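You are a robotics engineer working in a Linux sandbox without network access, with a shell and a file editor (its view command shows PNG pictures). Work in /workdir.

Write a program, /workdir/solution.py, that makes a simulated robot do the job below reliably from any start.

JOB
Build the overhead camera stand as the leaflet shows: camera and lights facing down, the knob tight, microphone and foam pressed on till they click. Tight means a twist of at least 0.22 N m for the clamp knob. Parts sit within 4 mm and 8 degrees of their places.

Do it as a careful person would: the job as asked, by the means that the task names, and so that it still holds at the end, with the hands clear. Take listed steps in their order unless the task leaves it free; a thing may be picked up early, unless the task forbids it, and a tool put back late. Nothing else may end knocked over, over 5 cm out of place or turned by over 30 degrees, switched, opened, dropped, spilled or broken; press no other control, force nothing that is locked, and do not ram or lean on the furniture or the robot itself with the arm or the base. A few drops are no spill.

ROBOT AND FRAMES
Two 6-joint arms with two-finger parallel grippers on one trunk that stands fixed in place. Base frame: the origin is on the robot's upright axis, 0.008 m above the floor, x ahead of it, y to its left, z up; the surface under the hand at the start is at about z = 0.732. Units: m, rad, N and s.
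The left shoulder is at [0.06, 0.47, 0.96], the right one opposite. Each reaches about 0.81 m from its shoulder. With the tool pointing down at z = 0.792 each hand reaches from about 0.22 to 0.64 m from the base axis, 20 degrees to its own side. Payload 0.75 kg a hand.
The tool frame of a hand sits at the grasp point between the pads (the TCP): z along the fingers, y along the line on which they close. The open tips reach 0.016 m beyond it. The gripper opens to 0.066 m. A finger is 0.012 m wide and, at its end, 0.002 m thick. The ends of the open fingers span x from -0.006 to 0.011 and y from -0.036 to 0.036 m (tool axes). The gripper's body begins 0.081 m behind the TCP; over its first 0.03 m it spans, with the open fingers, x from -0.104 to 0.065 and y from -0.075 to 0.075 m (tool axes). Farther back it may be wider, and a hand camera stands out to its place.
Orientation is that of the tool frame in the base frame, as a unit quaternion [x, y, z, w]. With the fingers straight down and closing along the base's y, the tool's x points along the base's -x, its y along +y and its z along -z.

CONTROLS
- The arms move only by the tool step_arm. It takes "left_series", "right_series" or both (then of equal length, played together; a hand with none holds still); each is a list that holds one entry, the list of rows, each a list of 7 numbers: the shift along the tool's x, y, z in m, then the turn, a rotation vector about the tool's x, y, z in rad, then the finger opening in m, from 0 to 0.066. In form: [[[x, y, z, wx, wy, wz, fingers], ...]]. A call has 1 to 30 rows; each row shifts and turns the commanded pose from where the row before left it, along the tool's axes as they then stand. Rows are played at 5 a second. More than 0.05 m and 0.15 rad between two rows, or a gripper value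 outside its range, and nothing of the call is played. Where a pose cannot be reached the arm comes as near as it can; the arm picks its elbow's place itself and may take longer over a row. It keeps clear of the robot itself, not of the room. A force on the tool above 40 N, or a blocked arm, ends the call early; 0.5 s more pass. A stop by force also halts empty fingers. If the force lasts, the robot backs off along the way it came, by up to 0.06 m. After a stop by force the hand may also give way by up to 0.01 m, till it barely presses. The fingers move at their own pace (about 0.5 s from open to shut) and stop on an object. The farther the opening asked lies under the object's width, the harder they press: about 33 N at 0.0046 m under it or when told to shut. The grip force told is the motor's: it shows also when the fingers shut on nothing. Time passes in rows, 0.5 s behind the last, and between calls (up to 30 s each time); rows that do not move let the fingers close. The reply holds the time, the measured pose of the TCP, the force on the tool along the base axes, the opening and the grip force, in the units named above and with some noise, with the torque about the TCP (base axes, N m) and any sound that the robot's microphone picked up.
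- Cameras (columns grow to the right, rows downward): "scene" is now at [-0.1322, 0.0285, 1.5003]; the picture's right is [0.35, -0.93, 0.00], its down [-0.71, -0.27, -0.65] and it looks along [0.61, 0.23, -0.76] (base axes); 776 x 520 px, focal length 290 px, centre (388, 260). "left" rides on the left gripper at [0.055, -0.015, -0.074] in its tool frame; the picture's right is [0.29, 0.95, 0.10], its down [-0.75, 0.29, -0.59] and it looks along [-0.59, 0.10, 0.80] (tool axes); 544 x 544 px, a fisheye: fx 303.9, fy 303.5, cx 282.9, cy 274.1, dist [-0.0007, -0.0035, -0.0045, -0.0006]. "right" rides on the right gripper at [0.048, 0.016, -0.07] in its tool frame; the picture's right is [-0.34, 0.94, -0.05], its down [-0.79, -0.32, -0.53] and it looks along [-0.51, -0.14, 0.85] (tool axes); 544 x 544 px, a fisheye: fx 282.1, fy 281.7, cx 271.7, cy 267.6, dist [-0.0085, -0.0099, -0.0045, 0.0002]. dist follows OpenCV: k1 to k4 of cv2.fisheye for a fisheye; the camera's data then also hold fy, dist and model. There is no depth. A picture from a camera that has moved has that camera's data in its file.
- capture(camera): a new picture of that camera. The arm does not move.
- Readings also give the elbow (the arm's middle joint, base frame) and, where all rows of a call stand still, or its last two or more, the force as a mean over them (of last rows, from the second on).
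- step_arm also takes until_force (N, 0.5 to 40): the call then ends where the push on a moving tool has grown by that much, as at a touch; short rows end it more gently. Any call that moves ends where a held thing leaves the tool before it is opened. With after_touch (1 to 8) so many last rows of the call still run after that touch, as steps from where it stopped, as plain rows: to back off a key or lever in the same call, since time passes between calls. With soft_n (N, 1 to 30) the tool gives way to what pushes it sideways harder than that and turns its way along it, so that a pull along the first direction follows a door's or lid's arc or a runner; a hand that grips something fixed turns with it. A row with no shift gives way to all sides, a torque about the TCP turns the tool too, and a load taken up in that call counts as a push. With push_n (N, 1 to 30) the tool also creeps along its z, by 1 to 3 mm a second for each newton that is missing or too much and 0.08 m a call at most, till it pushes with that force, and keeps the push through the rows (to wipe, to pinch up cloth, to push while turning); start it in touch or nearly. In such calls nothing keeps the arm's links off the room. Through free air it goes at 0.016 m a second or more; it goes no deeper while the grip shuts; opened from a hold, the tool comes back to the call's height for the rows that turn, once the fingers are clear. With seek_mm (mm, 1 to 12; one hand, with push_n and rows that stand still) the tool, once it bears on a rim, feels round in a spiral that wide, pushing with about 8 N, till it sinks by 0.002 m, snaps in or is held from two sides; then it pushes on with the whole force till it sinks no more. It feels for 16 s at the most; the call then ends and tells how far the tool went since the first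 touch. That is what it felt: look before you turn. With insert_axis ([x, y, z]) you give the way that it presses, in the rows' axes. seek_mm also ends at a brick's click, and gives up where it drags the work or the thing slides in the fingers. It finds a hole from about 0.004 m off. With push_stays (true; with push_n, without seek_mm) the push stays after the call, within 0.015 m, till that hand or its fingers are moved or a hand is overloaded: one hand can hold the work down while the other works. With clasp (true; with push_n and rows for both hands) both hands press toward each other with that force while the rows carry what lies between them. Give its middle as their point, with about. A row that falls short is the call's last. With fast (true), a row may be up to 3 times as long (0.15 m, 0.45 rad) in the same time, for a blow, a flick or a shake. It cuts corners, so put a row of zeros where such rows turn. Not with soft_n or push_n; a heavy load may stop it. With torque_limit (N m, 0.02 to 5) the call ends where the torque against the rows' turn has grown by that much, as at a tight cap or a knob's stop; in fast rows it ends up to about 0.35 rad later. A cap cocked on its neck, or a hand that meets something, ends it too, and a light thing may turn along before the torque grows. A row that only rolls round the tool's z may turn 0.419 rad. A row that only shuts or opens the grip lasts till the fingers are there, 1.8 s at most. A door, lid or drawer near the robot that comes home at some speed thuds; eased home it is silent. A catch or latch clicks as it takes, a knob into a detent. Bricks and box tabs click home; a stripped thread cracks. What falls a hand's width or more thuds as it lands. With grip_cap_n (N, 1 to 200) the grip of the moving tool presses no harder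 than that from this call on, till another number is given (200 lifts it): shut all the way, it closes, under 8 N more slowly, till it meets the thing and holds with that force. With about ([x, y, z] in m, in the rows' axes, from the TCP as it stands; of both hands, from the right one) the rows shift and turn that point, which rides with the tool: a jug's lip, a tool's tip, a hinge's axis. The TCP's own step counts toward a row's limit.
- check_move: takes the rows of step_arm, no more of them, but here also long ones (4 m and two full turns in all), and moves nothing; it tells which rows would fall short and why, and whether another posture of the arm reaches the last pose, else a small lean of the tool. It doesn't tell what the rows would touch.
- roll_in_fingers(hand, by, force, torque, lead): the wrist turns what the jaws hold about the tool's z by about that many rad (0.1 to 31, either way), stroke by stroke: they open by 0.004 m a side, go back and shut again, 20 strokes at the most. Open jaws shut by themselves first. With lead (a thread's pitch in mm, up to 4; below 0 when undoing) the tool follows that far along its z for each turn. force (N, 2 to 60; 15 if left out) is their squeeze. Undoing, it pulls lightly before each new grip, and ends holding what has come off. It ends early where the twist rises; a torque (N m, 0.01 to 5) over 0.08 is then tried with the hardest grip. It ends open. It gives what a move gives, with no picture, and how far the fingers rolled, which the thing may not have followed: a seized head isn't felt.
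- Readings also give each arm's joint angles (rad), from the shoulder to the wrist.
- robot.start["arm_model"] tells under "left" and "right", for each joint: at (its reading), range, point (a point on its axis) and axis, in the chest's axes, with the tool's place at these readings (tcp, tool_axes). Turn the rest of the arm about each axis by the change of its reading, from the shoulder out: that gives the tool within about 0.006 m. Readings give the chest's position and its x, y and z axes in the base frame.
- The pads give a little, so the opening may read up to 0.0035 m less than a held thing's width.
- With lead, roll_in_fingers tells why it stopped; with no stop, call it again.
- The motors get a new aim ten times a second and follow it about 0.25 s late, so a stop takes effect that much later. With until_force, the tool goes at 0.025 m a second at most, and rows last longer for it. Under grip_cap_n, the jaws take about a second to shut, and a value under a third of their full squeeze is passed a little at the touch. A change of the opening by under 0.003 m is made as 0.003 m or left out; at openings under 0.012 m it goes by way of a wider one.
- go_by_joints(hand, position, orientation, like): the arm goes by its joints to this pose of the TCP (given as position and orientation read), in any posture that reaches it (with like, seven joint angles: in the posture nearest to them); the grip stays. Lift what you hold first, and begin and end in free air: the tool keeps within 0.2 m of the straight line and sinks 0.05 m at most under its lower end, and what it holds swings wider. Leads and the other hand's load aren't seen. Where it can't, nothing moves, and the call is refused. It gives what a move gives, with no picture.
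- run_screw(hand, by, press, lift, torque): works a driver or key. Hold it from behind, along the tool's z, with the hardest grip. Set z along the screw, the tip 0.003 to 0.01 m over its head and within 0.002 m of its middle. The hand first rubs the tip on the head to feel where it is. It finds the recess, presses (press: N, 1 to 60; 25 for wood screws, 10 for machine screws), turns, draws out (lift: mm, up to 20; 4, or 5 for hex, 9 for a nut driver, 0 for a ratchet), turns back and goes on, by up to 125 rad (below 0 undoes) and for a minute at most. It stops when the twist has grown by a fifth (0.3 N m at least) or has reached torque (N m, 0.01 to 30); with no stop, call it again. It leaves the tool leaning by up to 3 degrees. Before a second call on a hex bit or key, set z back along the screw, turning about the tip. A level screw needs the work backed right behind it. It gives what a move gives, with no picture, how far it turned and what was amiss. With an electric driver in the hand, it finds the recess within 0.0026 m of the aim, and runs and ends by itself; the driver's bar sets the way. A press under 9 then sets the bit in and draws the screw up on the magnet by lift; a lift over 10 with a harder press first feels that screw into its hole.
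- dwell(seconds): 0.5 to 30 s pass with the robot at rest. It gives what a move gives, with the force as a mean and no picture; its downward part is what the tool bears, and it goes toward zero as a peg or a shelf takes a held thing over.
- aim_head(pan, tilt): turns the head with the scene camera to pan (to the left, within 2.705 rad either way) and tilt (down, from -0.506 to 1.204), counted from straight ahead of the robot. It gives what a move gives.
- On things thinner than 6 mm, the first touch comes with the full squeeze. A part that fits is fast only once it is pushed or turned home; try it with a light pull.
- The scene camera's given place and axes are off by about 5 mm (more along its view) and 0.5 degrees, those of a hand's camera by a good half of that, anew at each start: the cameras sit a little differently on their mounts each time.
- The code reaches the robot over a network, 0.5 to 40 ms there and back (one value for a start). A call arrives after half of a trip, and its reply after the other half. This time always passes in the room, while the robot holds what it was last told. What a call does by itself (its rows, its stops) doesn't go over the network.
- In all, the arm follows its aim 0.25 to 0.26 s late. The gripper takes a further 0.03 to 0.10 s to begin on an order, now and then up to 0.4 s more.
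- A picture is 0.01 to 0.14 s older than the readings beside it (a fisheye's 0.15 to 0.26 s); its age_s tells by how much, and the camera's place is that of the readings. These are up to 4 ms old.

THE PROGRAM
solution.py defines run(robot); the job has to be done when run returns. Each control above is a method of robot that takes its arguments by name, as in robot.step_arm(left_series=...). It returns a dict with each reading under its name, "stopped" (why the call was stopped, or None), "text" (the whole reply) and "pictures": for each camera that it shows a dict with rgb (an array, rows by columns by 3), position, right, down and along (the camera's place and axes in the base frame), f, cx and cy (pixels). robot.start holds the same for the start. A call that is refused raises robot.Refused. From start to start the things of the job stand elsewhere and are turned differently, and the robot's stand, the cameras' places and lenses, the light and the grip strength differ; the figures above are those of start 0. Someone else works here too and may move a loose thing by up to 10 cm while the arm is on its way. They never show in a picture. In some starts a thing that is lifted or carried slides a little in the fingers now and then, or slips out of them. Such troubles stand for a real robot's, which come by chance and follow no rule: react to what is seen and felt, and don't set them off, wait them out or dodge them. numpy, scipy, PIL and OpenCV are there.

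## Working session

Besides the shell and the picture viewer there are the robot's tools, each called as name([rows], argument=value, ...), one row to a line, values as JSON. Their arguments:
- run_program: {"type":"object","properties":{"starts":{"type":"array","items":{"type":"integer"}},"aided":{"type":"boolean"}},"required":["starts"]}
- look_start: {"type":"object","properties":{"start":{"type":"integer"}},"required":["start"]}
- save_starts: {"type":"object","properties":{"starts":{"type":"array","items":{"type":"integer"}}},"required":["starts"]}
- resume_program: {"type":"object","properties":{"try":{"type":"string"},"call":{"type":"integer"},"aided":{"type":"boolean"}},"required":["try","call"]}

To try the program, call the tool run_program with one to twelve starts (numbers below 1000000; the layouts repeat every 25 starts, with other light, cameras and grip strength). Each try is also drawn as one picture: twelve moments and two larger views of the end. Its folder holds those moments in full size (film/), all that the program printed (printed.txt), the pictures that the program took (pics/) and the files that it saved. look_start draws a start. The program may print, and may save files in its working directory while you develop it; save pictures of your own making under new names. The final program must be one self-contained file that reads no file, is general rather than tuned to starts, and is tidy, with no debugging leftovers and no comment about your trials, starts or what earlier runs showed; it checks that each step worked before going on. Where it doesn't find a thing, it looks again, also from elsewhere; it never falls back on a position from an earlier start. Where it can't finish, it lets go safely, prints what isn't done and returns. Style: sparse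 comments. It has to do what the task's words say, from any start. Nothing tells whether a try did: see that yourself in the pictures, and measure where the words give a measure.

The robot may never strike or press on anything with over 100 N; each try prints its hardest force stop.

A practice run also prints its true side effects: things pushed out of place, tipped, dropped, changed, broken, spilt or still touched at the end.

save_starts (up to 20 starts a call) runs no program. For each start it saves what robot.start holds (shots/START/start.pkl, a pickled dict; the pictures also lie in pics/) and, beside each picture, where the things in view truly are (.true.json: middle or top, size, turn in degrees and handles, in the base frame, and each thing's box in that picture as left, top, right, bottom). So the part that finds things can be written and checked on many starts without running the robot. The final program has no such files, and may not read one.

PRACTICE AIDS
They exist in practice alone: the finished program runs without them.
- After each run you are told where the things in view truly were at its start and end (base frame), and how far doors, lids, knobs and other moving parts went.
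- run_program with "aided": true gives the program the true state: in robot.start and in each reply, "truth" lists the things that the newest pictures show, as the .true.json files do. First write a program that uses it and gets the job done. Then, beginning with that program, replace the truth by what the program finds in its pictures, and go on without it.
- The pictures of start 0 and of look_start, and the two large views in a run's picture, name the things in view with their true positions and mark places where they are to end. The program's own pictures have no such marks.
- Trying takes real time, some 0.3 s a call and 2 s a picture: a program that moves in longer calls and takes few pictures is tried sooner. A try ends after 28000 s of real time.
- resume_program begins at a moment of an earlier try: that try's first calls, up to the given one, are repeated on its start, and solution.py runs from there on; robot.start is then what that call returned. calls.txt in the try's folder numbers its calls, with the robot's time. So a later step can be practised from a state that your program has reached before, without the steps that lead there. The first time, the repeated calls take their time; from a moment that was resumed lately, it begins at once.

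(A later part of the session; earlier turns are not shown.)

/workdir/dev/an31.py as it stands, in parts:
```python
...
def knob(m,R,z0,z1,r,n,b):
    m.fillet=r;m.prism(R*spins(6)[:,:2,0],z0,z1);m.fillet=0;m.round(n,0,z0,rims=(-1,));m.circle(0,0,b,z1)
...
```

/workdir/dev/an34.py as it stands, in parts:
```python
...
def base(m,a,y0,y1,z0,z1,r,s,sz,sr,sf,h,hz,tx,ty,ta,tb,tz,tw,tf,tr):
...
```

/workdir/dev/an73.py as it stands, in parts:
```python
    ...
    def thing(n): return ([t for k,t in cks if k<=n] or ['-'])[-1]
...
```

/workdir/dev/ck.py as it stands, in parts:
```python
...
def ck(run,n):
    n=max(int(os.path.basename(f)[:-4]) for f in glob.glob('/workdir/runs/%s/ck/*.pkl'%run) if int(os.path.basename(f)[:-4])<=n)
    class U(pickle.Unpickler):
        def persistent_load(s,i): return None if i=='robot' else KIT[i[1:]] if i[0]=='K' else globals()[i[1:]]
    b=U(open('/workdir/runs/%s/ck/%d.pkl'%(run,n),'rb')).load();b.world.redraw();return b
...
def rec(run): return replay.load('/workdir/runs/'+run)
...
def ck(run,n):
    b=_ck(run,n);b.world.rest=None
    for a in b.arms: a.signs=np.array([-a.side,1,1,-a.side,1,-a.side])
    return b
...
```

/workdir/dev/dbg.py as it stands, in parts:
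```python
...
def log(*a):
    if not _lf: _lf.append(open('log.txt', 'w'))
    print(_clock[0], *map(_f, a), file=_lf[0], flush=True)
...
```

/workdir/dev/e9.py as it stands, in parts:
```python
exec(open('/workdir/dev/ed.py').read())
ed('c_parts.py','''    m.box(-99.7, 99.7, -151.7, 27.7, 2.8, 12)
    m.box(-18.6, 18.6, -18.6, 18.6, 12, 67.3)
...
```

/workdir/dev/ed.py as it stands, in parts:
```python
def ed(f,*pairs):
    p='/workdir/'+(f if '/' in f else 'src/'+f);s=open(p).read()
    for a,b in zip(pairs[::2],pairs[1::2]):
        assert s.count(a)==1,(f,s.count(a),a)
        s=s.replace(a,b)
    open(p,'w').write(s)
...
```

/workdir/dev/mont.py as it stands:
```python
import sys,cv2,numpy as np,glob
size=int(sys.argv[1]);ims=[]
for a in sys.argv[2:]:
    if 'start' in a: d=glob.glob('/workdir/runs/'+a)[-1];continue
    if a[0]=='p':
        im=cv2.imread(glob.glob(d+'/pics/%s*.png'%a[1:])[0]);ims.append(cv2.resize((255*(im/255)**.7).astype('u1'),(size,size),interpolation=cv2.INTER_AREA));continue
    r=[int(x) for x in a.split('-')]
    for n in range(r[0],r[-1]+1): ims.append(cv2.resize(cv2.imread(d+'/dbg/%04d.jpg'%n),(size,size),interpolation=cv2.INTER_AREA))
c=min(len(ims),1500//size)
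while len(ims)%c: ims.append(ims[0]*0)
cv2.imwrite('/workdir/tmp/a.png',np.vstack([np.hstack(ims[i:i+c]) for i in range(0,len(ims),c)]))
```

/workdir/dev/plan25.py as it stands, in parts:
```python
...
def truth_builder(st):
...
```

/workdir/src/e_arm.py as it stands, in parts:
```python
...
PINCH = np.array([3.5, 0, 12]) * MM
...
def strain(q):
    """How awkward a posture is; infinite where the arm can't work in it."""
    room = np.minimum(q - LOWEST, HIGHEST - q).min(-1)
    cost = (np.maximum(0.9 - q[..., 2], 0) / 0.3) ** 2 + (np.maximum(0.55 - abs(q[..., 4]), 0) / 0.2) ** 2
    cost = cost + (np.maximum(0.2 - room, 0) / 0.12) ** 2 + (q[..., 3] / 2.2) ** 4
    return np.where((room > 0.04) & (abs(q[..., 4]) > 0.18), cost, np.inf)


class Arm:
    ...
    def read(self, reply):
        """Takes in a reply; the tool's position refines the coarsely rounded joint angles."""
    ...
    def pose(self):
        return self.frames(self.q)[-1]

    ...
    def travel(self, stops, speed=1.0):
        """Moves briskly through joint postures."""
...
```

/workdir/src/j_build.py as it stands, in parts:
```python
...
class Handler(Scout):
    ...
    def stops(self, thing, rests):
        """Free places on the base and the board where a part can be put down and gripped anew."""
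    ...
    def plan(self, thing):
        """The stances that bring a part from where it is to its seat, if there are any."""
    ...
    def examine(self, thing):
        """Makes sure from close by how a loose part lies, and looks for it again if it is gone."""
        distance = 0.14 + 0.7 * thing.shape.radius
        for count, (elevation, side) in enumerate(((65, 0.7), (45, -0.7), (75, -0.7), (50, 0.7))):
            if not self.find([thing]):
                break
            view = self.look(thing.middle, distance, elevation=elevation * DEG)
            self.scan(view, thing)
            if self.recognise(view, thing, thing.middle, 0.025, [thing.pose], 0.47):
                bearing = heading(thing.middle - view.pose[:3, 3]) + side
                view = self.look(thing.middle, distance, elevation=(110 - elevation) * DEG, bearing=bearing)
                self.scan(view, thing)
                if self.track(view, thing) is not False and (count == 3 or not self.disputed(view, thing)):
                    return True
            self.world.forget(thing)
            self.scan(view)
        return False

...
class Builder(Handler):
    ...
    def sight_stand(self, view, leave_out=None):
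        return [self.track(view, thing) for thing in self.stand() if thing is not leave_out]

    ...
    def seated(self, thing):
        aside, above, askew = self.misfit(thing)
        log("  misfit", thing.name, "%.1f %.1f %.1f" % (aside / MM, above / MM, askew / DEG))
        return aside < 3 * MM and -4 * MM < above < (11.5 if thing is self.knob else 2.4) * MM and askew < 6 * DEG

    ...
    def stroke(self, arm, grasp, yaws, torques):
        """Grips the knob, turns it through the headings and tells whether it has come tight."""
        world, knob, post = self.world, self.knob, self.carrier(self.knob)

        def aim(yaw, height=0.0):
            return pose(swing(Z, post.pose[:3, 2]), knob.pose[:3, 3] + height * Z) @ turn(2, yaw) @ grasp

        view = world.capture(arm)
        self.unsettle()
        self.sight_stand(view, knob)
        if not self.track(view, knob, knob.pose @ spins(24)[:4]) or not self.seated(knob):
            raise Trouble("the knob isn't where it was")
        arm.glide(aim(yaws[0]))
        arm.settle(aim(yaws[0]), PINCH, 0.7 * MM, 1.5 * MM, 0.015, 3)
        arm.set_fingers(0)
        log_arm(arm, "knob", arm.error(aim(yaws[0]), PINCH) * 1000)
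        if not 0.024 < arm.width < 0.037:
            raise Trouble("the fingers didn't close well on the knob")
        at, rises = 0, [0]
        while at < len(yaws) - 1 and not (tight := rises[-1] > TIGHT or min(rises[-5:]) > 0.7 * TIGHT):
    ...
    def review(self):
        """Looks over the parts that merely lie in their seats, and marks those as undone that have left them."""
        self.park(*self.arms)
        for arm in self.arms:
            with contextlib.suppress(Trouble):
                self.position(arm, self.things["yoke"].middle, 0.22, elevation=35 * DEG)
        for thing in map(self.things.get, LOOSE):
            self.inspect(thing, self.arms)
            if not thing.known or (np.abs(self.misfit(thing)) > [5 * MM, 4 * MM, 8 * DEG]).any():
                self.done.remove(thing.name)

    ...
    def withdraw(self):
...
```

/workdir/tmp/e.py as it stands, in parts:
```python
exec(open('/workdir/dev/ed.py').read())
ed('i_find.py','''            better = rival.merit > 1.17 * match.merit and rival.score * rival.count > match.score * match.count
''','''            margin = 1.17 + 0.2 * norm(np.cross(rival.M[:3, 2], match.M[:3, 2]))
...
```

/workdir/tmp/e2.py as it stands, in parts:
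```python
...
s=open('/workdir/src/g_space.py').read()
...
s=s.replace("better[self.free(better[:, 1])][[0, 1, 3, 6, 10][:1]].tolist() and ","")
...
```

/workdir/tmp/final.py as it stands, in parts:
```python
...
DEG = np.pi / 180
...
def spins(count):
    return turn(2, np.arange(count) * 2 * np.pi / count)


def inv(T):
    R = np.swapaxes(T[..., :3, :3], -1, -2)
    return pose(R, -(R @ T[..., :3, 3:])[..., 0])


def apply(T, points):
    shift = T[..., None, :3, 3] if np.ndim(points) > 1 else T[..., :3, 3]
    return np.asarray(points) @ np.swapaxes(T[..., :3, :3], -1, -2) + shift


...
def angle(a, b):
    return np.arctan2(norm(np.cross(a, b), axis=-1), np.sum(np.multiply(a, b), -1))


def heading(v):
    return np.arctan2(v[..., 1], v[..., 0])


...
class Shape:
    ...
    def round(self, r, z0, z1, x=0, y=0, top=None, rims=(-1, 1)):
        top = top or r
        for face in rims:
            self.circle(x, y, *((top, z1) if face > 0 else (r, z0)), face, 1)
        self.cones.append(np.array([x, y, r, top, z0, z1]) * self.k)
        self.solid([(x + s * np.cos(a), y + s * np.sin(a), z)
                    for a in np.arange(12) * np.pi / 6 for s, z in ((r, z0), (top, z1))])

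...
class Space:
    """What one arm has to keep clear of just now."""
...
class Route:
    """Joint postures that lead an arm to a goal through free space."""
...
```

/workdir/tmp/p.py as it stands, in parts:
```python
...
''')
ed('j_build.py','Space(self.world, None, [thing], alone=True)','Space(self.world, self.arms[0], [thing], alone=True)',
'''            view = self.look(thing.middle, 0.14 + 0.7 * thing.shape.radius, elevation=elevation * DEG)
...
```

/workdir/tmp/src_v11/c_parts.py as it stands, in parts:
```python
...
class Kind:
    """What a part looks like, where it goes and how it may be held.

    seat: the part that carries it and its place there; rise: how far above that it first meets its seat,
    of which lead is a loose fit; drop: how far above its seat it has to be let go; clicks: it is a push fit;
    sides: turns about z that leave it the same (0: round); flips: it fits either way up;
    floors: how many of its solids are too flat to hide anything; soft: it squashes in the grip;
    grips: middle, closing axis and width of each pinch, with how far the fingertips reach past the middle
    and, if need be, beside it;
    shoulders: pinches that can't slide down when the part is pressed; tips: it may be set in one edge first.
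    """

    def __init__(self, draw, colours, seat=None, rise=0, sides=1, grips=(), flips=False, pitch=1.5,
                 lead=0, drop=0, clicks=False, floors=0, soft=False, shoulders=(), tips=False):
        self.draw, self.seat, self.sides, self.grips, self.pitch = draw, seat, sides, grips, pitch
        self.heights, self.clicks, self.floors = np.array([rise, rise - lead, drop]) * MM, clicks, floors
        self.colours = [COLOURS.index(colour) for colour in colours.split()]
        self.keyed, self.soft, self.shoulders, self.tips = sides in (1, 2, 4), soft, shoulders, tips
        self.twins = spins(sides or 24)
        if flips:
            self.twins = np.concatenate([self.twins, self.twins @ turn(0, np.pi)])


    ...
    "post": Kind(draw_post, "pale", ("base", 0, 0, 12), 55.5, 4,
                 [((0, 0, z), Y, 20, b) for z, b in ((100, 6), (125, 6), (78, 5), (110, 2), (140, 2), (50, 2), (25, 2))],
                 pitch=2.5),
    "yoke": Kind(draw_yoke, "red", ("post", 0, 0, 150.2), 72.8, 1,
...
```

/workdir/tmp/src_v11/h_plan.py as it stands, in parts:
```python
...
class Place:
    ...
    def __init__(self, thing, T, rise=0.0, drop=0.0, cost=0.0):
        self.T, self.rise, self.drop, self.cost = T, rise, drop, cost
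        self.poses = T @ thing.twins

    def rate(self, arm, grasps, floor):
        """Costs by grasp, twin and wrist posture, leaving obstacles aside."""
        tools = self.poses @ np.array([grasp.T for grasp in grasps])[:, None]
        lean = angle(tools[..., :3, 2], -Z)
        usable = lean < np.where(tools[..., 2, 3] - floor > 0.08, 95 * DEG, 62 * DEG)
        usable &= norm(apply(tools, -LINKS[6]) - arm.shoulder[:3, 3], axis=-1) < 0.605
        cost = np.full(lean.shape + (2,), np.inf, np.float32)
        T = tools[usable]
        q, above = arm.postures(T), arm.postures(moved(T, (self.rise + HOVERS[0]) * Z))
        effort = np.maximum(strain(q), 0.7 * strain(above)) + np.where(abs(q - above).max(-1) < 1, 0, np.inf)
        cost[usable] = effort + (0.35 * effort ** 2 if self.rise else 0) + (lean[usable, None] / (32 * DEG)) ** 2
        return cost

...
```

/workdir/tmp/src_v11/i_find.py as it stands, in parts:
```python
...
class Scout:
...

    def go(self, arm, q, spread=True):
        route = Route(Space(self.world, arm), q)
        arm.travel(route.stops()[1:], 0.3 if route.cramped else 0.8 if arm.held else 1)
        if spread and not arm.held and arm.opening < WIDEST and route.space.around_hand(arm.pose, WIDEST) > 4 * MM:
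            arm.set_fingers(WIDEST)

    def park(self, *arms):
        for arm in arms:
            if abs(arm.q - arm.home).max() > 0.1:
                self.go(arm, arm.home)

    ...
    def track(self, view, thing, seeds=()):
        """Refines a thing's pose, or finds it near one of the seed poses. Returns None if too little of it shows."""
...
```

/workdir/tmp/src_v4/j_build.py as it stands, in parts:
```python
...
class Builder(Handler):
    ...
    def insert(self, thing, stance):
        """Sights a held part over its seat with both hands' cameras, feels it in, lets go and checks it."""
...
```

resume_program(try="047_start163", call=1242)

```text
start 163: the program ran to its end; ended at 2247 s after 266 calls; force stops 0; side effects: none; picture: runs/057_start163/film.png
truly, at the start (base frame, m): stand base middle [0.374, -0.02, 0.773], turned -97.0 degrees; post middle [0.553, -0.032, 0.75], turned 41.0 degrees; lamp yoke middle [0.652, 0.304, 0.752], turned 97.0 degrees; spacer block middle [0.37, 0.237, 0.747], turned 161.0 degrees; boom middle [0.416, -0.167, 0.762], turned -84.0 degrees; washer middle [0.448, 0.228, 0.748], turned -113.0 degrees; counterweight middle [0.307, 0.13, 0.746], turned -102.0 degrees; camera middle [0.445, -0.318, 0.754], turned -160.0 degrees; puck light middle [0.415, 0.432, 0.751], turned -33.0 degrees; puck light middle [0.586, 0.144, 0.754], turned -93.0 degrees; spare battery middle [0.544, -0.278, 0.749], turned -134.0 degrees; clamp knob middle [0.5, 0.023, 0.75], turned -28.0 degrees; microphone middle [0.396, -0.236, 0.749], turned 21.0 degrees; foam windshield middle [0.325, -0.353, 0.752], turned 132.0 degrees; camera stand board middle [0.46, -0.004, 0.74], turned -96.0 degrees
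truly, at the end (base frame, m): stand base middle [0.374, -0.019, 0.773], turned -97.0 degrees; post middle [0.434, -0.027, 0.862], turned 83.0 degrees; lamp yoke middle [0.393, -0.021, 0.911], turned -98.0 degrees; spacer block middle [0.433, -0.026, 0.929], turned -98.0 degrees; boom middle [0.407, -0.022, 0.951], turned -99.0 degrees; washer middle [0.433, -0.027, 0.959], turned 70.0 degrees; counterweight middle [0.487, -0.035, 0.953], turned 36.0 degrees; camera middle [0.336, -0.01, 0.951], turned -99.0 degrees; puck light middle [0.349, -0.095, 0.912], turned -83.0 degrees; puck light middle [0.37, 0.062, 0.911], turned -176.0 degrees; spare battery middle [0.427, -0.087, 0.762], turned -97.0 degrees; clamp knob middle [0.433, -0.026, 0.97], turned 20.0 degrees; microphone middle [0.396, -0.235, 0.749], turned 108.0 degrees; foam windshield middle [0.325, -0.353, 0.752], turned 132.0 degrees; camera stand board middle [0.46, -0.003, 0.74], turned -96.0 degrees
/workdir/runs/047_start163/ck/1242.pkl 1909 1909.2
{'on': ['camera', 'camera', 'camera', 'camera']}
camera right median F 4.5 n 30 [6, 3, 4] None
camera right median F 3.5 n 30 [0, 3, 11] None
camera right median F 4.0 n 30 [5, 11, 4] None
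camera right median F 4.0 n 30 [3, 4, 6] None
cycles 120
```

```bash
cd /workdir && cat dev/p25.sh dev/plan25.py; sed -n 110,255p src/f_world.py
```

```text
cd /workdir;(python3 dev/plan25.py "range(0,25,2)" "$@" > tmp/p0.txt 2>&1 &  python3 dev/plan25.py "range(1,25,2)" "$@" > tmp/p1.txt 2>&1; wait); sort -n tmp/p0.txt tmp/p1.txt
exec(open('/workdir/dev/data.py').read())
def truth_builder(st):
    class R: start=pickle.load(open('/workdir/shots/%d/start.pkl'%st,'rb'))
    b=Builder(R);w=b.world;tr={}
    for c in('scene','left','right'):
        for t in json.load(open('/workdir/shots/%d/pics/000_%s.true.json'%(st,c)))['things']:
            n=NAMES.get(t['name'],t['name'])
            if n=='first light' and n in tr and norm(np.subtract(tr[n]['centre'],t['centre']))>.01: n='second light'
            tr[n]=t
    tr.setdefault('camera stand board',dict(centre=np.add(tr['post']['centre'],[-.07,0,0]),yaw=-90,tilt=0));byaw=tr['camera stand board']['yaw']
    w.scale=tr['base']['size'][0]/.2;w.redraw();z=tr['base']['foot_top_z'][0];w.table_height=z-.008
    for n,t in tr.items():
        n={'camera stand leaflet':'leaflet','camera stand board':'board'}.get(n,n)
        if n not in b.things: continue
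        th=b.things[n];R=rot(Z*t['yaw']*DEG)
        if n in('camera','yoke'): R=R@[r for r in th.rests if r[2,2]>.9][0]
        if t['tilt']>45: R=R@rot(X*t['tilt']*DEG)
        if n=='post': R=rot(Z*(byaw+90)*DEG)@rot(X*90*DEG)
        T=th.around(np.array(t['centre']),R)
        if n=='board': T[2,3]=z
        else: T[2,3]+=t['foot_top_z'][0]-apply(T,th.shape.points)[:,2].min()*(n!='base')-T[2,3]*(n=='base')
        w.put(th,T,LEVEL)
    if not b.things['washer'].known: w.put(b.things['washer'],b.board.pose@pose(p=np.array([-235,-30,7])*w.scale*MM),LEVEL)
    for a in b.arms: a.q=a.home
    return b
if __name__=='__main__':
  for st in eval(sys.argv[1]):
    b=truth_builder(st);r=[];t0=time.time()
    for n in sum(STEPS,[]):
        th=b.things[n]
        if th.known and (len(sys.argv)<3 or n in sys.argv[2:]):
            try:
                P=b.plan(th)
                if not P: raise Trouble
                (len(P)>2 or P[-1].place.cost>0 or max(s.cost for s in P)>6) and r.append(n[:3]+' '+','.join('%s%.0f:%.0f'%(s.arm.name[0]+'~'*(not s.grasp.firm),angle((s.T@s.grasp.T)[:3,2],-Z)/DEG,s.cost) for s in P)+' t%.0f s%.1f c%.1f'%(angle(P[-1].place.T[:3,2],Z)/DEG,strain(P[-1].q),1000*P[-1].place.room(Space(b.world,P[-1].arm,[th],True),P[-1].T@P[-1].grasp.T,P[-1].opening,P[-1].hover)))
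            except Trouble:
                p=Planner(b.world,th,b.goals(th));o=[]
                for k in(0,-1):
                    for a in b.arms:
                        H=[h for h,(x,g) in enumerate(p.holds) if x is a and np.isfinite(p.best[k,h])]
                        o.append('%d/%d'%(sum(np.isfinite(p.places[k].crowding(p.spaces[a],p.holds[h][1],np.flatnonzero(np.isfinite(p.tables[k][h]).any(1)))).any() for h in H),len(H)))
                r.append(n.upper()+' goal %s %s start %s %s'%tuple(o))
        b.world.put(th,b.seat(th),LEVEL,b.carrier(th))
    print(st,'yaw %.0f'%(heading(b.base.pose[:3,0])/DEG),b.base.pose[:2,3],' | '.join(r),'%.0fs'%(time.time()-t0),flush=True)
        for thing in self.things:
            thing.shape = Shape(self.scale * thing.size, thing.kind.pitch)
            thing.kind.draw(thing.shape)
            thing.shape.finish()

    def put(self, thing, T, doubt, parent=None):
        """Forgets what was known of a thing and starts from pose T."""
        for arm in self.arms:
            arm.held = thing if arm is parent else None if arm.held is thing else arm.held
        thing.parent, thing.local = parent, T if parent is None else inv(parent.pose) @ T
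        slot = self.slot[thing, "local"]
        self.P[slot], self.P[:, slot] = 0, 0
        self.loosen(thing, doubt)

    def forget(self, thing):
        if thing.known:
            thing.trail.append(np.r_[thing.middle[:2], self.table_height + 0.02])
        self.put(thing, None, doubt_of(0, 0))

    def loosen(self, thing, doubt, pivot=None):
        A = adjoint(pose(p=thing.shape.middle if pivot is None else pivot))
        A[:, 5] *= thing.kind.sides > 0
        self.add((thing, "local"), A @ doubt @ A.T)

    def effect(self, owner, frame):
        """How the state moves an arm's tool or a thing, as a step in the axes of frame."""
        J, back = np.zeros((6, len(self.P))), inv(frame)
        while isinstance(owner, Thing):
            J[:, self.slot[owner, "local"]] = adjoint(back @ owner.pose)
            owner = owner.parent
        if owner in self.arms:
            frames = owner.frames(owner.q)
            J[:, self.slot[owner, "offsets"]] = np.array([adjoint(back @ F)[:, 3 + a] for F, a in zip(frames, AXES)]).T
            J[:, self.slot[owner, "root"]] = adjoint(back @ owner.root)
            J[:, self.slot[owner, "slack"]] = adjoint(back @ frames[-1])
        return J

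    def aim_head(self, pan, tilt):
        self.robot.aim_head(pan=pan, tilt=tilt)
        self.head.mount = None
        self.add((self.head, "mount"), doubt_of([0.005, 0.005, 0.01], 0.009))
        return self.capture(self.head)

    def capture(self, arm):
        """A picture taken at rest, since it is older than the readings."""
        if any(each.reply is not self.rest for each in self.arms):
            self.rest = self.robot.dwell(seconds=0.5)
            for each in self.arms:
                each.read(self.rest)
        picture = self.robot.capture(camera=arm.name)["pictures"][arm.name]
        if arm is self.head:
            arm.mount = camera_pose(picture) if arm.mount is None else arm.mount
            return View(picture, arm)
        kept = np.exp(-norm((arm.q - self.last_seen[arm]) * [2, 2, 2, 1, 1, 1]))
        slot = self.slot[arm, "slack"]
        self.P[slot] *= kept
        self.P[:, slot] *= kept
        self.P[slot, slot] += (1 - kept ** 2) * SLACK
        arm.slack, self.last_seen[arm] = step(kept * gap(np.eye(4), arm.slack)), arm.q
        return View(picture, arm)

    def obscure(self, view, thing):
        """Tells the view what may hide the thing."""
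        solids = [s for t in self.things if t.known and t is not thing for s in placed(t.shape.solids[t.kind.floors:], t.pose)]
        solids += [s for arm in self.arms if arm is not view.camera for s in arm_solids(arm, arm.q)]
        view.blockers = view.fingers + placed(solids, inv(view.pose))

    def expect(self, view, thing):
        """Where a fresh view should show the thing, how that depends on the state, and its covariance."""
        T, camera = thing.pose, view.pose
        M = inv(camera) @ T
        J = self.effect(thing, T) - self.effect(view.camera, T)
        J[:, self.slot[view.camera, "mount"]] = -adjoint(inv(M))
        J[:3, 0] = inv(M)[:3, 3]
        M[:3, 3] *= self.drawn_scale / self.scale
        self.obscure(view, thing)
        return M, J, J @ self.P @ J.T + doubt_of(0.02 * MM, 1e-4)

    def match(self, view, thing):
        M, _, S = self.expect(view, thing)
        e, _, normal = view.edges(thing.shape, M)
        if len(e) < 6:
            return Match(M)
        slopes = view.slopes(M, e[:, :3], normal)[1]
        spread = np.sqrt(np.percentile(((slopes @ S) * slopes).sum(1), 85))
        tries = [(M, (3, 2, 2))]
        if spread > 1:
            tries.append((M, (7, 4, 3, 2)))
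        if spread > 2.5:
            start = view.slide(thing.shape, M, int(min(3 * spread, 60))).M
            tries += [(start, (4, 3, 2)), (start, (11, 7, 4, 3, 2))]
        if spread > 10:
            starts = [view.slide(thing.shape, start, 100, 2).M for start in turn(2, [0, -0.09, 0.09]) @ M]
            tries += [(start, (40, 25, 25, 15, 15, 9, 5, 3, 2)) for start in [M, *starts]]
        matches = [view.fit(thing.shape, start, M, S, reaches) for start, reaches in tries]
        for match in matches:
            d = gap(M, match.M)
            match.surprise = d @ np.linalg.solve(S, d)
        return max(matches, key=lambda match: match.score * min(1, match.count / len(e)) - 0.002 * match.surprise)

    def absorb(self, view, thing, match):
        M, J, S = self.expect(view, thing)
        self.update(J, S, gap(M, match.M), match.information)

    def pin(self, thing, change, information):
        """Takes it as measured that a thing's pose on its parent is off by this step."""
        J = np.eye(len(self.P))[self.slot[thing, "local"]]
        S = J @ self.P @ J.T + doubt_of(0.02 * MM, 1e-4)
        self.update(J, S, np.linalg.solve(np.linalg.inv(S) + information, information @ change), information)

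    def update(self, J, S, change, information):
        gain = self.P @ J.T @ np.linalg.inv(S)
        self.P -= gain @ (S - np.linalg.inv(np.linalg.inv(S) + information)) @ gain.T
        self.P = (self.P + self.P.T) / 2
        dx = gain @ change
        self.scale *= 1 + dx[0]
        for (owner, field), slot in self.slot.items():
            value = getattr(owner, field)
            if value is not None:
                setattr(owner, field, value + dx[slot] if field == "offsets" else value @ step(dx[slot]))
        if abs(self.scale / self.drawn_scale - 1) > 0.002:
            self.redraw()

    def sight_fingers(self, view):
        """Corrects the camera's place on its hand by the look of the fingers."""
        arm, shape = view.camera, finger_shape(view.camera.width)
        M, J = inv(arm.mount), np.zeros((6, len(self.P)))
        J[:, self.slot[arm, "mount"]] = -adjoint(arm.mount)
        S = J @ self.P @ J.T + doubt_of(0.1 * MM, 0.001)
        view.blockers = []
        match = max((view.fit(shape, start, M, S, reaches) for start in (M, view.slide(shape, M, 30).M)
                     for reaches in ((4, 3, 2), (16, 10, 6, 3, 2))), key=lambda match: match.score)
        view.blockers = view.fingers
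        if match.score > 0.4:
            self.update(J, S, gap(M, match.M), match.information / 4)


def arm_solids(arm, q):
    """The arm's hand and forearm as convex solids in the base frame."""
    frames = arm.frames(q)
    hand, forearm = finger_shape(arm.width), Shape(1)
    for limits in (((-22, 22), (-75, 75), (-108, -80)), ((20, 66), (-26, 26), (-98, -62)),
                   ((-104, -20), (-22, 22), (-140, -96)), ((-30, 30), (-30, 30), (-230, -108))):
        hand.solid(list(itertools.product(*limits)))
    forearm.solid(list(itertools.product((-30, 30), (-30, 30), (-30, 300))))
    return placed(hand.solids, frames[-1]) + placed(forearm.solids, frames[2])
```

```bash
cd /workdir && diff -rq src tmp/src_v11; python3 - <<'E'
import sys; sys.path.insert(0,'dev')
from ed import *
ed('h_plan.py', "        self.poses = T @ thing.twins\n", "        self.poses, self.shunned = T @ thing.twins, T[:3, :3] @ thing.kind.shunned * (rise > 0)\n",
"""        cost[usable] = effort + (0.35 * effort ** 2 if self.rise else 0) + (lean[usable, None] / (32 * DEG)) ** 2
""", """        bearing = (lean[usable] / (32 * DEG)) ** 2 + 7 * (T[:, :3, 2] @ self.shunned < -0.1)
        cost[usable] = effort + (0.35 * effort ** 2 if self.rise else 0) + bearing[:, None]
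""")
ed('c_parts.py', """when the part is pressed; tips: it may be set in one edge first.
""", """when the part is pressed; tips: it may be set in one edge first;
    shunned: a side of the seat from which the hand had better not bring it in.
""", "shoulders=(), tips=False):", "shoulders=(), tips=False, shunned=(0, 0, 0)):",
"""        self.twins = spins(sides or 24)
""", """        self.shunned, self.twins = shunned, spins(sides or 24)
""", """(50, 2), (25, 2))],
                 pitch=2.5),""", """(50, 2), (25, 2))],
                 pitch=2.5, shunned=-X),""")
ed('j_build.py', """        self.sight_stand(view, knob)
        if not self.track(view, knob, knob.pose @ spins(24)[:4]) or not self.seated(knob):
""", """        seen = self.sight_stand(view, knob) + [self.track(view, knob, knob.pose @ spins(24)[:4])]
        if True not in seen or not self.seated(knob):
""")
ed('i_find.py', """    def go(self, arm, q, spread=True):
        route = Route(Space(self.world, arm), q)
        arm.travel(route.stops()[1:], 0.3 if route.cramped else 0.8 if arm.held else 1)
""", """    def go(self, arm, q, spread=True, again=True):
        \"\"\"Travels to a posture, in a second go if the arm merely fell short on the way.\"\"\"
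        route = Route(Space(self.world, arm), q)
        try:
            arm.travel(route.stops()[1:], 0.3 if route.cramped else 0.8 if arm.held else 1)
        except Trouble as trouble:
            if again and str(trouble).endswith("out of reach"):
                return self.go(arm, q, spread, again=False)
            raise
""")
E
cat > dev/an78.py <<'E'
import sys; __name__='x'
exec(open('/workdir/dev/plan25.py').read())
def d(b,P):
    th=b.things['post'];s=P[-1];z=(inv(b.base.pose)@s.T@s.grasp.T)[:3,2]
    return ','.join('%s%.0f:%.1f'%(s.arm.name[0],angle((s.T@s.grasp.T)[:3,2],-Z)/DEG,s.cost) for s in P)+' side %d z%.0f s%.1f'%(round(heading(-z)/DEG)%360,apply(s.grasp.T,PINCH)[2]*1000,strain(s.q))
for st in eval(sys.argv[1]):
    b=truth_builder(st);th=b.things['post'];th.kind.shunned=0*X;a=d(b,b.plan(th));th.kind.shunned=-X
    print(st,'yaw %.0f'%(heading(b.base.pose[:3,0])/DEG),b.base.pose[:2,3].round(2),a,' --> '+d(b,b.plan(th)) if 'side 180' in a else '',flush=True)
E
python3 dev/an78.py "range(25)"
```

```text
0 yaw -92 [0.41 0.09] l15:0.5,l15:0.7,l45:3.5,l45:2.1 side 180 z96 s0.1  --> l15:0.5,l15:0.8,r45:4.8,r45:2.0 side 0 z120 s0.0
1 yaw 146 [ 0.42 -0.02] l30:2.9,l30:1.4,l35:2.9,l55:3.2 side 270 z93 s0.2 
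2 yaw -96 [0.49 0.04] l15:0.3,l15:0.3,l45:3.5,l45:2.0 side 180 z95 s0.0  --> l15:0.3,l15:0.3,l45:3.5,l45:2.0 side 270 z95 s0.0
3 yaw -105 [ 0.54 -0.05] r40:4.1,r40:2.6,r45:3.6,r45:2.0 side 0 z95 s0.0 
4 yaw -91 [0.49 0.03] l30:2.2,l30:1.0,l45:3.5,l45:2.0 side 180 z97 s0.0  --> l30:2.2,l30:1.0,l45:3.5,l45:2.0 side 270 z97 s0.0
5 yaw -95 [0.55 0.02] l33:4.3,l33:1.4,r37:1.8,r52:2.8 side 0 z103 s0.0 
6 yaw -86 [0.56 0.04] l31:2.6,l31:1.0,l37:3.3,l52:2.7 side 180 z93 s0.0  --> l31:2.6,l31:1.0,l37:3.3,l52:2.7 side 270 z93 s0.0
7 yaw -149 [0.43 0.07] l15:1.4,l15:0.8,l45:3.9,l45:2.0 side 0 z94 s0.0 
8 yaw -88 [0.49 0.14] l15:0.6,l15:0.3,l37:2.7,l52:2.8 side 180 z98 s0.1  --> l15:0.6,l15:0.3,l37:2.7,l52:2.9 side 270 z98 s0.2
9 yaw -96 [ 0.53 -0.01] r33:3.4,r33:1.8,r45:3.8,r45:2.0 side 0 z93 s0.0 
10 yaw -175 [ 0.44 -0.08] r27:2.4,r27:1.2,r35:2.9,r55:3.1 side 90 z93 s0.1 
11 yaw -97 [ 0.46 -0.02] r45:3.6,r45:2.0 side 270 z98 s0.0 
12 yaw -94 [0.44 0.11] l0:2.5,l90:9.2 side 180 z75 s0.1  --> l8:0.6,l8:0.5,r45:3.6,r45:2.0 side 0 z95 s0.0
13 yaw -97 [ 0.43 -0.03] r37:3.2,r52:2.7 side 270 z123 s0.1 
14 yaw -82 [0.48 0.09] l15:0.5,l15:0.3,l45:3.4,l45:2.0 side 270 z96 s0.0 
15 yaw -97 [0.45 0.07] l0:0.3,l90:8.8 side 180 z77 s0.1  --> l0:0.3,l0:0.2,r45:3.3,r45:2.0 side 0 z98 s0.0
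16 yaw -79 [0.46 0.08] l23:1.5,l23:1.3,r38:3.0,r52:2.8 side 270 z95 s0.1 
17 yaw -95 [0.52 0.06] l27:2.6,l27:0.7,l45:3.6,l45:2.0 side 180 z94 s0.0  --> l27:2.6,l27:0.7,l45:3.6,l45:2.0 side 270 z94 s0.0
18 yaw -86 [0.5  0.16] l8:0.8,l8:0.5,l45:3.6,l45:2.0 side 180 z95 s0.0  --> l8:0.8,l8:0.5,l45:3.6,l45:2.0 side 270 z95 s0.1
19 yaw -98 [ 0.53 -0.02] r33:3.5,r33:1.8,r45:3.7,r45:2.0 side 0 z94 s0.0 
20 yaw -94 [ 0.55 -0.03] r33:3.4,r33:1.7,r42:3.2,r48:2.2 side 0 z97 s0.0 
21 yaw -89 [0.44 0.09] l15:0.8,l15:0.8,r45:3.6,r45:2.0 side 0 z95 s0.0 
22 yaw -1 [0.46 0.16] l23:1.8,l23:0.6,l8:1.8,l82:6.9 side 90 z97 s0.2 
23 yaw -94 [0.45 0.01] r45:3.6,r45:2.0 side 270 z97 s0.0 
24 yaw 78 [ 0.35 -0.07] r45:3.6,r45:2.2 side 270 z95 s0.0 
```

```bash
cd /workdir && python3 - <<'E'
import sys; sys.path.insert(0,'dev')
from ed import *
ed('i_find.py', """            return True
        self.park(*self.arms)
        leads""", """            return True
        with contextlib.suppress(Trouble):
            self.park(*self.arms)
        leads""")
ed('j_build.py', """that have left them.\"\"\"
        self.park(*self.arms)
""", """that have left them.\"\"\"
        self.withdraw()
""")
ed('h_plan.py', """        bearing = (lean[usable] / (32 * DEG)) ** 2 + 7 * (T[:, :3, 2] @ self.shunned < -0.1)
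        cost[usable] = effort + (0.35 * effort ** 2 if self.rise else 0) + bearing[:, None]
""", """        slant = (lean[usable] / (32 * DEG)) ** 2 + 7 * (T[:, :3, 2] @ self.shunned < -0.1)
        cost[usable] = effort + (0.35 * effort ** 2 if self.rise else 0) + slant[:, None]
""")
E
W=170 dev/lg.sh 047_start162 1176 1197 | grep -v "see.*\(base\|post\|yoke\|spacer\|boom\|washer\|knob\|battery\|weight\|camera\|light\)"; ./mk.sh dev/main.py && cp -r src tmp/src_v12; df -h /workdir | tail -1; du -sh runs
```

```text
1177 in hand vs plan [0.3 -0.5 -0.4 1.2 -0.4 1.3]
1177 plan foam ((right [0.399 0.109 0.970] lean 38 w 23 2))
1182 see 975 r foam track BAD 0.42 n36 s1 [-0.7 0.2 1.0 -3.7 6.9 0.0]
1182 see 976 r foam rival ok 0.65 n39 s0 [-3.3 2.1 1.2 182.6 256.0 5.7]
1182 see 985 r microphone track BAD 0.33 n10 s0 [0.2 0.1 0.2 -1.4 2.9 0.1]
1182 TROUBLE the foam or its place has shifted
1187 see 986 r foam track ok 0.54 n43 s0 [0.1 -0.0 0.5 -0.5 -11.0 0.0]
1187 see 987 r foam rival BAD 0.66 n38 s0 [1.4 0.5 0.6 32.2 -151.3 31.4]
1187 ===== foam t 1751 cpu 203
1187 plan foam ((right [0.336 -0.143 0.746] lean 13 w 23 0.3) (left [0.336 -0.143 0.746] lean 30 w 23 1.3) (left [0.399 0.110 0.970] lean 30 w 23 1.1))
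1192 see 988 r foam track ok 0.44 n42 s3 [0.5 -0.1 -2.0 -1.0 -1.3 0.0]
1192 see 989 r foam rival ok 0.60 n38 s0 [3.5 1.1 -2.1 87.6 -287.3 28.5]
1192 board [0.425 0.097 0.746] -89.57
1192 TROUBLE the foam or its place has shifted
1197 see 990 r foam track ok 0.60 n36 s1 [-0.2 0.1 1.2 9.9 16.6 0.0]
1197 see 991 r foam rival ok 0.80 n36 s0 [2.6 -1.2 -1.9 -71.2 -194.5 1.7]
1197 ===== foam t 1774 cpu 209
/dev/vda        252G   22G   60G  27% /
20G	runs
```

```bash
cd /workdir; diff -rq src tmp/src_v12; python3 dev/mont.py 350 047_start162 974 975 976 986 988 989 990 991
```

```text
(no output)
```

View /workdir/tmp/a.png

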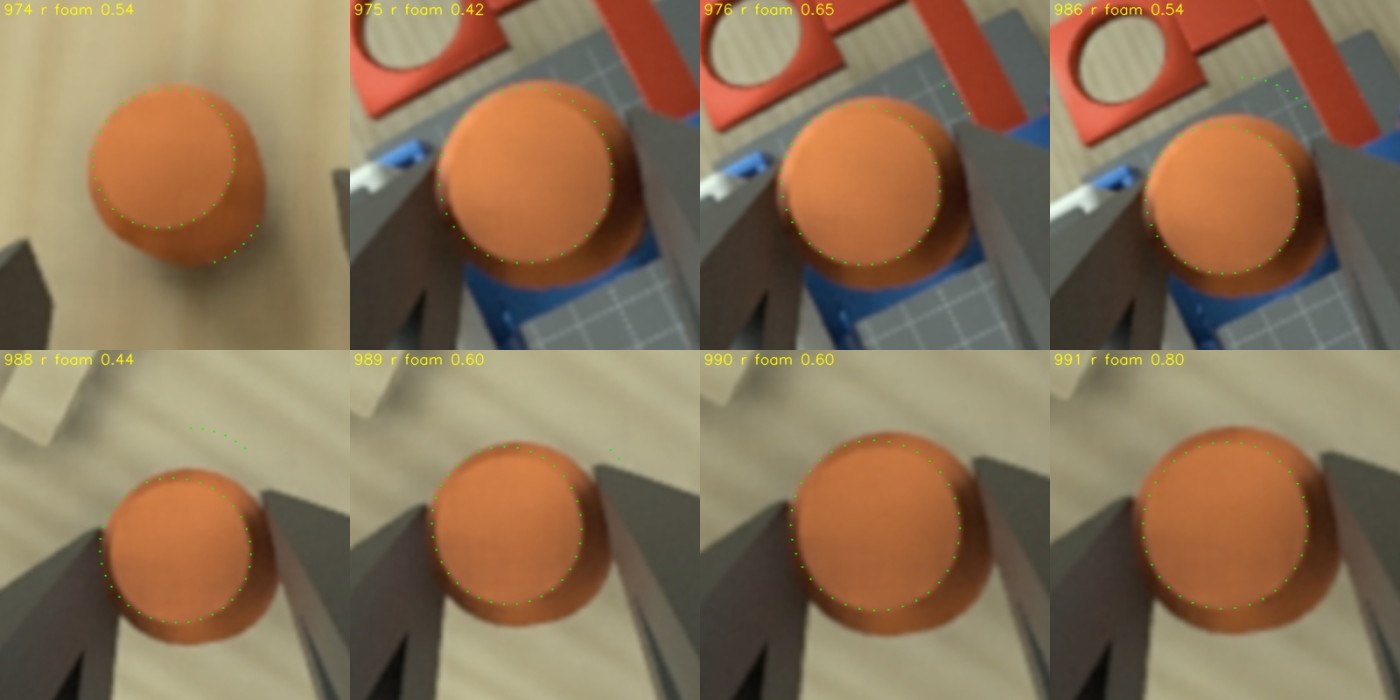

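```bash
cd /workdir; cat src/b_shape.py; for r in runs/036_* runs/04[37]_*; do awk '/===== foam/{f=1} f&&/closed/{for(i=1;i<=NF;i++) if($i=="w") printf "%s ", $(i+1)} f&&/foam rival ok/{printf "R "} f&&/TROUBLE/{printf "T "}' $r/log.txt; echo -n "| "; done
```

```text
# ---------------------------------------------------------------- shapes

class Shape:
    """A part as convex solids, sampled edges and coloured spots. Built in mm, kept in m."""

    def __init__(self, scale, pitch=2.0):
        self.k, self.pitch, self.fillet = scale * MM, pitch, 0
        self.edges = np.zeros((0, 14))      # point, tangent, two face normals, drawn (1) or sunk (-1), fillet
        self.spots = np.zeros((0, 7))       # point, normal, colour
        self.solids, self.corners, self.cones = [], [], []

    def _edge(self, points, tangents, n1, n2, line=False):
        rows = np.zeros((len(points), 14))
        rows[:, :3], rows[:, 3:6], rows[:, 6:9], rows[:, 9:12] = points * self.k, tangents, n1, n2
        rows[:, 12:] = line, self.fillet * self.k
        self.edges = np.vstack([self.edges, rows])

    def segment(self, a, b, n1=Z, n2=Z, line=False):
        a, b = np.array(a, float), np.array(b, float)
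        length = norm(b - a)
        n = int(np.ceil(2 * (length / self.pitch) ** 0.7))
        end = min(0.3, (1.5 + 0.6 * self.fillet) / length)
        self._edge(a + np.linspace(end, 1 - end, n)[:, None] * (b - a), unit(b - a), n1, n2, line)

    def circle(self, x, y, r, z, face=1, wall=0):
        n = int(np.ceil(4 * (np.pi * r / self.pitch) ** 0.7)) + 4
        a = np.arange(n) * 2 * np.pi / n
        out = np.c_[np.cos(a), np.sin(a), 0 * a]
        self._edge([x, y, z] + r * out, np.cross(Z, out), face * Z, wall * out if wall else face * Z)

    def outline(self, x0, x1, y0, y1, z, face=1, sunk=False):
        ring = [(x0, y0, z), (x1, y0, z), (x1, y1, z), (x0, y1, z)]
        for a, b in zip(ring, np.roll(ring, -1, 0)):
            self.segment(a, b, face * Z, face * Z, -sunk)

    def solid(self, corners):
        corners = np.array(corners, float) * self.k
        self.corners.append(corners)
        self.solids.append(np.unique(ConvexHull(corners).equations.round(7), axis=0))

    def prism(self, ring, z0, z1, foot=True):
        ring = np.c_[ring, np.zeros(len(ring))]
        after = np.roll(ring, -1, 0)
        walls = unit(np.cross(after - ring, Z))
        for a, b, wall, before in zip(ring, after, walls, np.roll(walls, 1, 0)):
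            self.segment(a + z1 * Z, b + z1 * Z, Z, wall)
            if foot:
                self.segment(a + z0 * Z, b + z0 * Z, -Z, wall)
            self.segment(a + z0 * Z, a + z1 * Z, before, wall)
        self.solid(np.vstack([ring + z0 * Z, ring + z1 * Z]))

    def box(self, x0, x1, y0, y1, z0, z1, foot=True):
        (x0, x1), (y0, y1) = sorted((x0, x1)), sorted((y0, y1))
        self.prism([(x0, y0), (x1, y0), (x1, y1), (x0, y1)], z0, z1, foot)

    def tray(self, x, y, half_x, half_y, z0, z1, wall=2.8):
        for k in (-1, 1):
            self.box(x + k * half_x, x + k * (half_x - wall), y - half_y, y + half_y, z0, z1, foot=False)
            for j in (-1, 1):
                self.box(x + k * (half_x - wall), x + k * 0.46 * half_x, y + j * half_y, y + j * (half_y - wall),
                         z0, z1, foot=False)

    def round(self, r, z0, z1, x=0, y=0, top=None, rims=(-1, 1)):
        top = top or r
        for face in rims:
            self.circle(x, y, *((top, z1) if face > 0 else (r, z0)), face, 1)
        self.cones.append(np.array([x, y, r, top, z0, z1]) * self.k)
        self.solid([(x + s * np.cos(a), y + s * np.sin(a), z)
                    for a in np.arange(12) * np.pi / 6 for s, z in ((r, z0), (top, z1))])

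    def paint(self, colour, points, normals=Z):
        rows = np.zeros((len(points), 7))
        rows[:, :3], rows[:, 3:6], rows[:, 6] = np.array(points) * self.k, normals, COLOURS.index(colour)
        self.spots = np.vstack([self.spots, rows])

    def paint_ring(self, colour, r, z, face=1, x=0, y=0, n=10):
        a = (np.arange(n) + 0.5) * 2 * np.pi / n
        out = np.c_[np.cos(a), np.sin(a), 0 * a]
        self.paint(colour, [x, y, z] + r * out, face * Z if face else out)

    def finish(self, prune=True):
        """Drops the edges that lie inside the part or on a joint between its solids."""
        e, keep = self.edges, np.ones(len(self.edges), bool)
        n1, n2 = e[:, 6:9], e[:, 9:12]
        for probe in (0.6 * n1 - 0.2 * n2, 0.6 * n2 - 0.2 * n1):
            keep &= depth_in(self.solids, e[:, :3] + probe * MM) < 0
        self.edges = e[keep | (e[:, 12] < 0) | (not prune)]
        self.points = np.vstack(self.corners)
        self.middle = (self.points.min(0) + self.points.max(0)) / 2
        self.radius = norm(self.points - self.middle, axis=1).max()
        return self

    def seen_from(self, eye):
        """The edge samples that show from a point given in the part's frame; only creases keep their fillet."""
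        rows = [self.edges]
        for x, y, r0, r1, z0, z1 in self.cones:
            d = norm(eye[:2] - [x, y])
            r = r0 + (r1 - r0) * (eye[2] - z0) / (z1 - z0)
            if d < 1.15 * abs(r) or d < 0.3 * abs(eye[2] - z0):
                continue
            u = np.linspace(0.15, 0.85, max(2, int((z1 - z0) / self.k / self.pitch)))[:, None]
            for side in (-1, 1):
                out = rot(Z * (heading(eye - [x, y, 0]) + side * np.arccos(r / d)))[:, 0]
                a, b = [x, y, z0] + r0 * out, [x, y, z1] + r1 * out
                rows.append(np.c_[a + u * (b - a), np.tile(np.r_[unit(b - a), out, out, 0, 0], (len(u), 1))])
        e = np.vstack(rows)
        ray, n1, n2 = unit(eye - e[:, :3]), e[:, 6:9], e[:, 9:12]
        f1, f2, flat = ((a * b).sum(1, keepdims=True) for a, b in ((ray, n1), (ray, n2), (n1, n2)))
        shows = (np.maximum(f1, f2)[:, 0] > 0.12) | (np.arange(len(e)) >= len(self.edges))
        shows[shows] = ~hidden(self.solids, eye, (e[:, :3] + 1.5 * MM * n1 * (e[:, 12:13] < 0))[shows], -0.25 * MM)
        crest = unit(np.where(f1 * f2 < 0, n1 * abs(f2) + n2 * abs(f1), n1 + n2))
        e[:, :3] += e[:, 13:] * (crest - (n1 + n2) / (1 + flat))
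        e[:, 13:] *= f1 * f2 > 0
        return e[shows]


def stack(solids):
    return np.vstack(solids), np.cumsum([0] + [len(s) for s in solids[:-1]])


def placed(solids, T):
    back = inv(T)
    return [s @ back for s in solids]


def depth_in(solids, points):
    """How deep each point lies in the nearest solid; negative outside."""
    planes, starts = stack(solids)
    return -np.maximum.reduceat(points @ planes[:, :3].T + planes[:, 3], starts, 1).min(1)


def hidden(solids, eye, points, margin):
    if not solids or not len(points):
        return np.zeros(len(points), bool)
    planes, starts = stack(solids)
    slope = ((points - eye) @ planes[:, :3].T).astype(np.float32) + 1e-12
    t = (margin - planes[:, :3] @ eye - planes[:, 3]).astype(np.float32) / slope
    enter = np.maximum.reduceat(np.where(slope < 0, t, 0), starts, 1)
    leave = np.minimum.reduceat(np.where(slope > 0, t, 1), starts, 1)
    return (np.maximum(enter, 0) < np.minimum(leave, 1)).any(1)
15.0 | 14.3 | 14.2 R | T 14.8 | 14.3 | 14.5 | 14.8 | 14.9 R T 15.1 | | T 15.5 | | 15.4 15.1 | 14.6 | 14.4 R R R | 13.9 | 13.8 | 15.5 | 14.4 14.8 | 16.2 | 14.2 | 13.6 R | | T 14.7 | 14.7 | | 15.0 | T 14.5 | 14.5 | 15.3 | 14.1 | 14.5 R T R T R 14.7 36.3 T T T | 15.2 R R | 14.9 | 14.4 R R | | 14.2 R R T | 
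```

```bash
cd /workdir; cat > dev/an79.py <<'E'
exec(open('/workdir/dev/ck.py').read())
for r in sorted(glob.glob('/workdir/runs/036*')+glob.glob('/workdir/runs/04[37]*')):
    run=os.path.basename(r);L=open(r+'/log.txt').read().splitlines()
    i=next((i for i,l in enumerate(L) if '===== foam' in l),None)
    if i is None: continue
    c=next((l for l in L[i:] if ' closed ' in l),None)
    if not c: continue
    n,h=int(c.split()[0]),{'l':'left','r':'right'}[c.split()[1]];R=rec(run);w=[]
    for name,k,x in R[n:n+80]:
        if name=='step_arm' and h+'_series' in k and k[h+'_series'][0][-1][-1]>0: break
        if isinstance(x,dict) and h+'_width' in x: w.append(round(x[h+'_width']*1000))
    print(run,n,[k for k,_ in itertools.groupby(w)],len(w),[l.split()[0]+l.split('foam')[1][:14] for l in L[i:] if 'see' in l and ' foam ' in l and n<int(l.split()[0])<n+len(w)][:6])
E
python3 dev/an79.py
```

```text
036_start125 1049 [15, 20, 22] 29 ['1065 track ok 0.68', '1066 track ok 0.92']
036_start126 1525 [14, 19, 22, 21] 27 ['1539 track ok 0.79', '1540 track ok 0.70']
036_start127 1340 [14, 21, 22] 28 ['1354 track ok 0.75', '1355 track ok 0.69']
036_start129 1267 [15, 20, 22] 46 ['1281 track ok 0.73', '1282 track ok 0.79', '1299 track ok 0.70', '1300 track ok 0.87']
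036_start130 1835 [14, 19, 21] 28 ['1850 track ok 0.86', '1851 track ok 0.78', '1861 track ok 0.84']
036_start133 1520 [14, 22] 29 ['1535 track ok 0.65', '1536 track ok 0.78']
036_start135 1183 [15, 19, 22] 22 ['1197 track ok 0.59', '1197 rival BAD 0.5', '1198 track ok 0.90']
036_start137 1109 [15, 21, 22] 28 ['1124 track ok 0.48', '1124 rival ok 0.64', '1125 track BAD 0.2', '1130 track ok 0.63', '1130 rival BAD 0.6']
036_start145 1629 [16, 21, 22] 20 ['1643 track ok 0.80', '1644 track ok 0.87']
036_start148 1275 [15] 12 []
043_start150 1193 [15, 21, 22] 22 ['1201 track ok 0.79', '1208 track ok 0.80', '1209 track ok 0.73']
043_start152 1394 [14, 20, 22] 29 ['1409 track ok 0.67', '1410 track ok 0.68']
043_start155 1497 [14, 20, 21] 21 ['1512 track ok 0.76', '1513 track ok 0.80']
043_start156 1678 [14, 20, 21] 22 ['1693 track ok 0.70', '1694 track ok 0.82']
043_start158 1295 [16, 21, 22] 28 ['1310 track ok 0.81', '1311 track ok 0.71']
043_start161 1770 [14] 11 []
043_start165 1301 [16, 22, 23] 27 ['1316 track ok 0.80', '1317 track ok 0.79', '1327 track ok 0.79']
043_start166 1124 [14, 20, 22] 24 ['1139 track ok 0.78', '1140 track ok 0.80', '1147 track ok 0.74']
043_start167 1376 [14, 20, 21] 44 ['1383 track ok 0.51', '1383 rival ok 0.72', '1390 track ok 0.76', '1391 track ok 0.72', '1407 track ok 0.59', '1407 rival BAD 0.6']
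043_start170 1690 [15, 21, 22] 25 ['1704 track ok 0.77', '1705 track ok 0.79']
043_start171 1329 [15, 20, 22] 28 ['1344 track ok 0.71', '1345 track ok 0.71', '1356 track ok 0.71']
047_start153 1460 [15, 21, 22] 30 ['1475 track ok 0.81', '1476 track ok 0.73', '1489 track ok 0.74']
047_start154 1286 [14, 20, 22] 19 ['1300 track ok 0.79', '1301 track ok 0.76']
047_start157 1196 [14, 20, 22] 22 ['1211 track ok 0.78', '1212 track ok 0.78']
047_start159 1522 [15, 20, 22] 29 ['1537 track ok 0.81', '1538 track ok 0.75']
047_start160 1268 [14, 19, 22] 19 ['1282 track ok 0.73', '1283 track ok 0.77']
047_start162 1174 [14, 21, 22] 27 ['1182 track BAD 0.4', '1182 rival ok 0.65', '1187 track ok 0.54', '1187 rival BAD 0.6', '1192 track ok 0.44', '1192 rival ok 0.60']
047_start163 1329 [15, 20, 23] 24 ['1345 track ok 0.67', '1346 track ok 0.75']
047_start164 1222 [15, 21, 22] 30 ['1236 track ok 0.71', '1237 track ok 0.74']
047_start169 1479 [14, 15, 14, 15, 14, 21] 21 ['1494 track ok 0.65', '1495 track ok 0.76']
047_start193 1162 [14, 20, 22] 21 ['1178 track ok 0.55', '1178 rival BAD 0.4', '1179 track ok 0.74']
```

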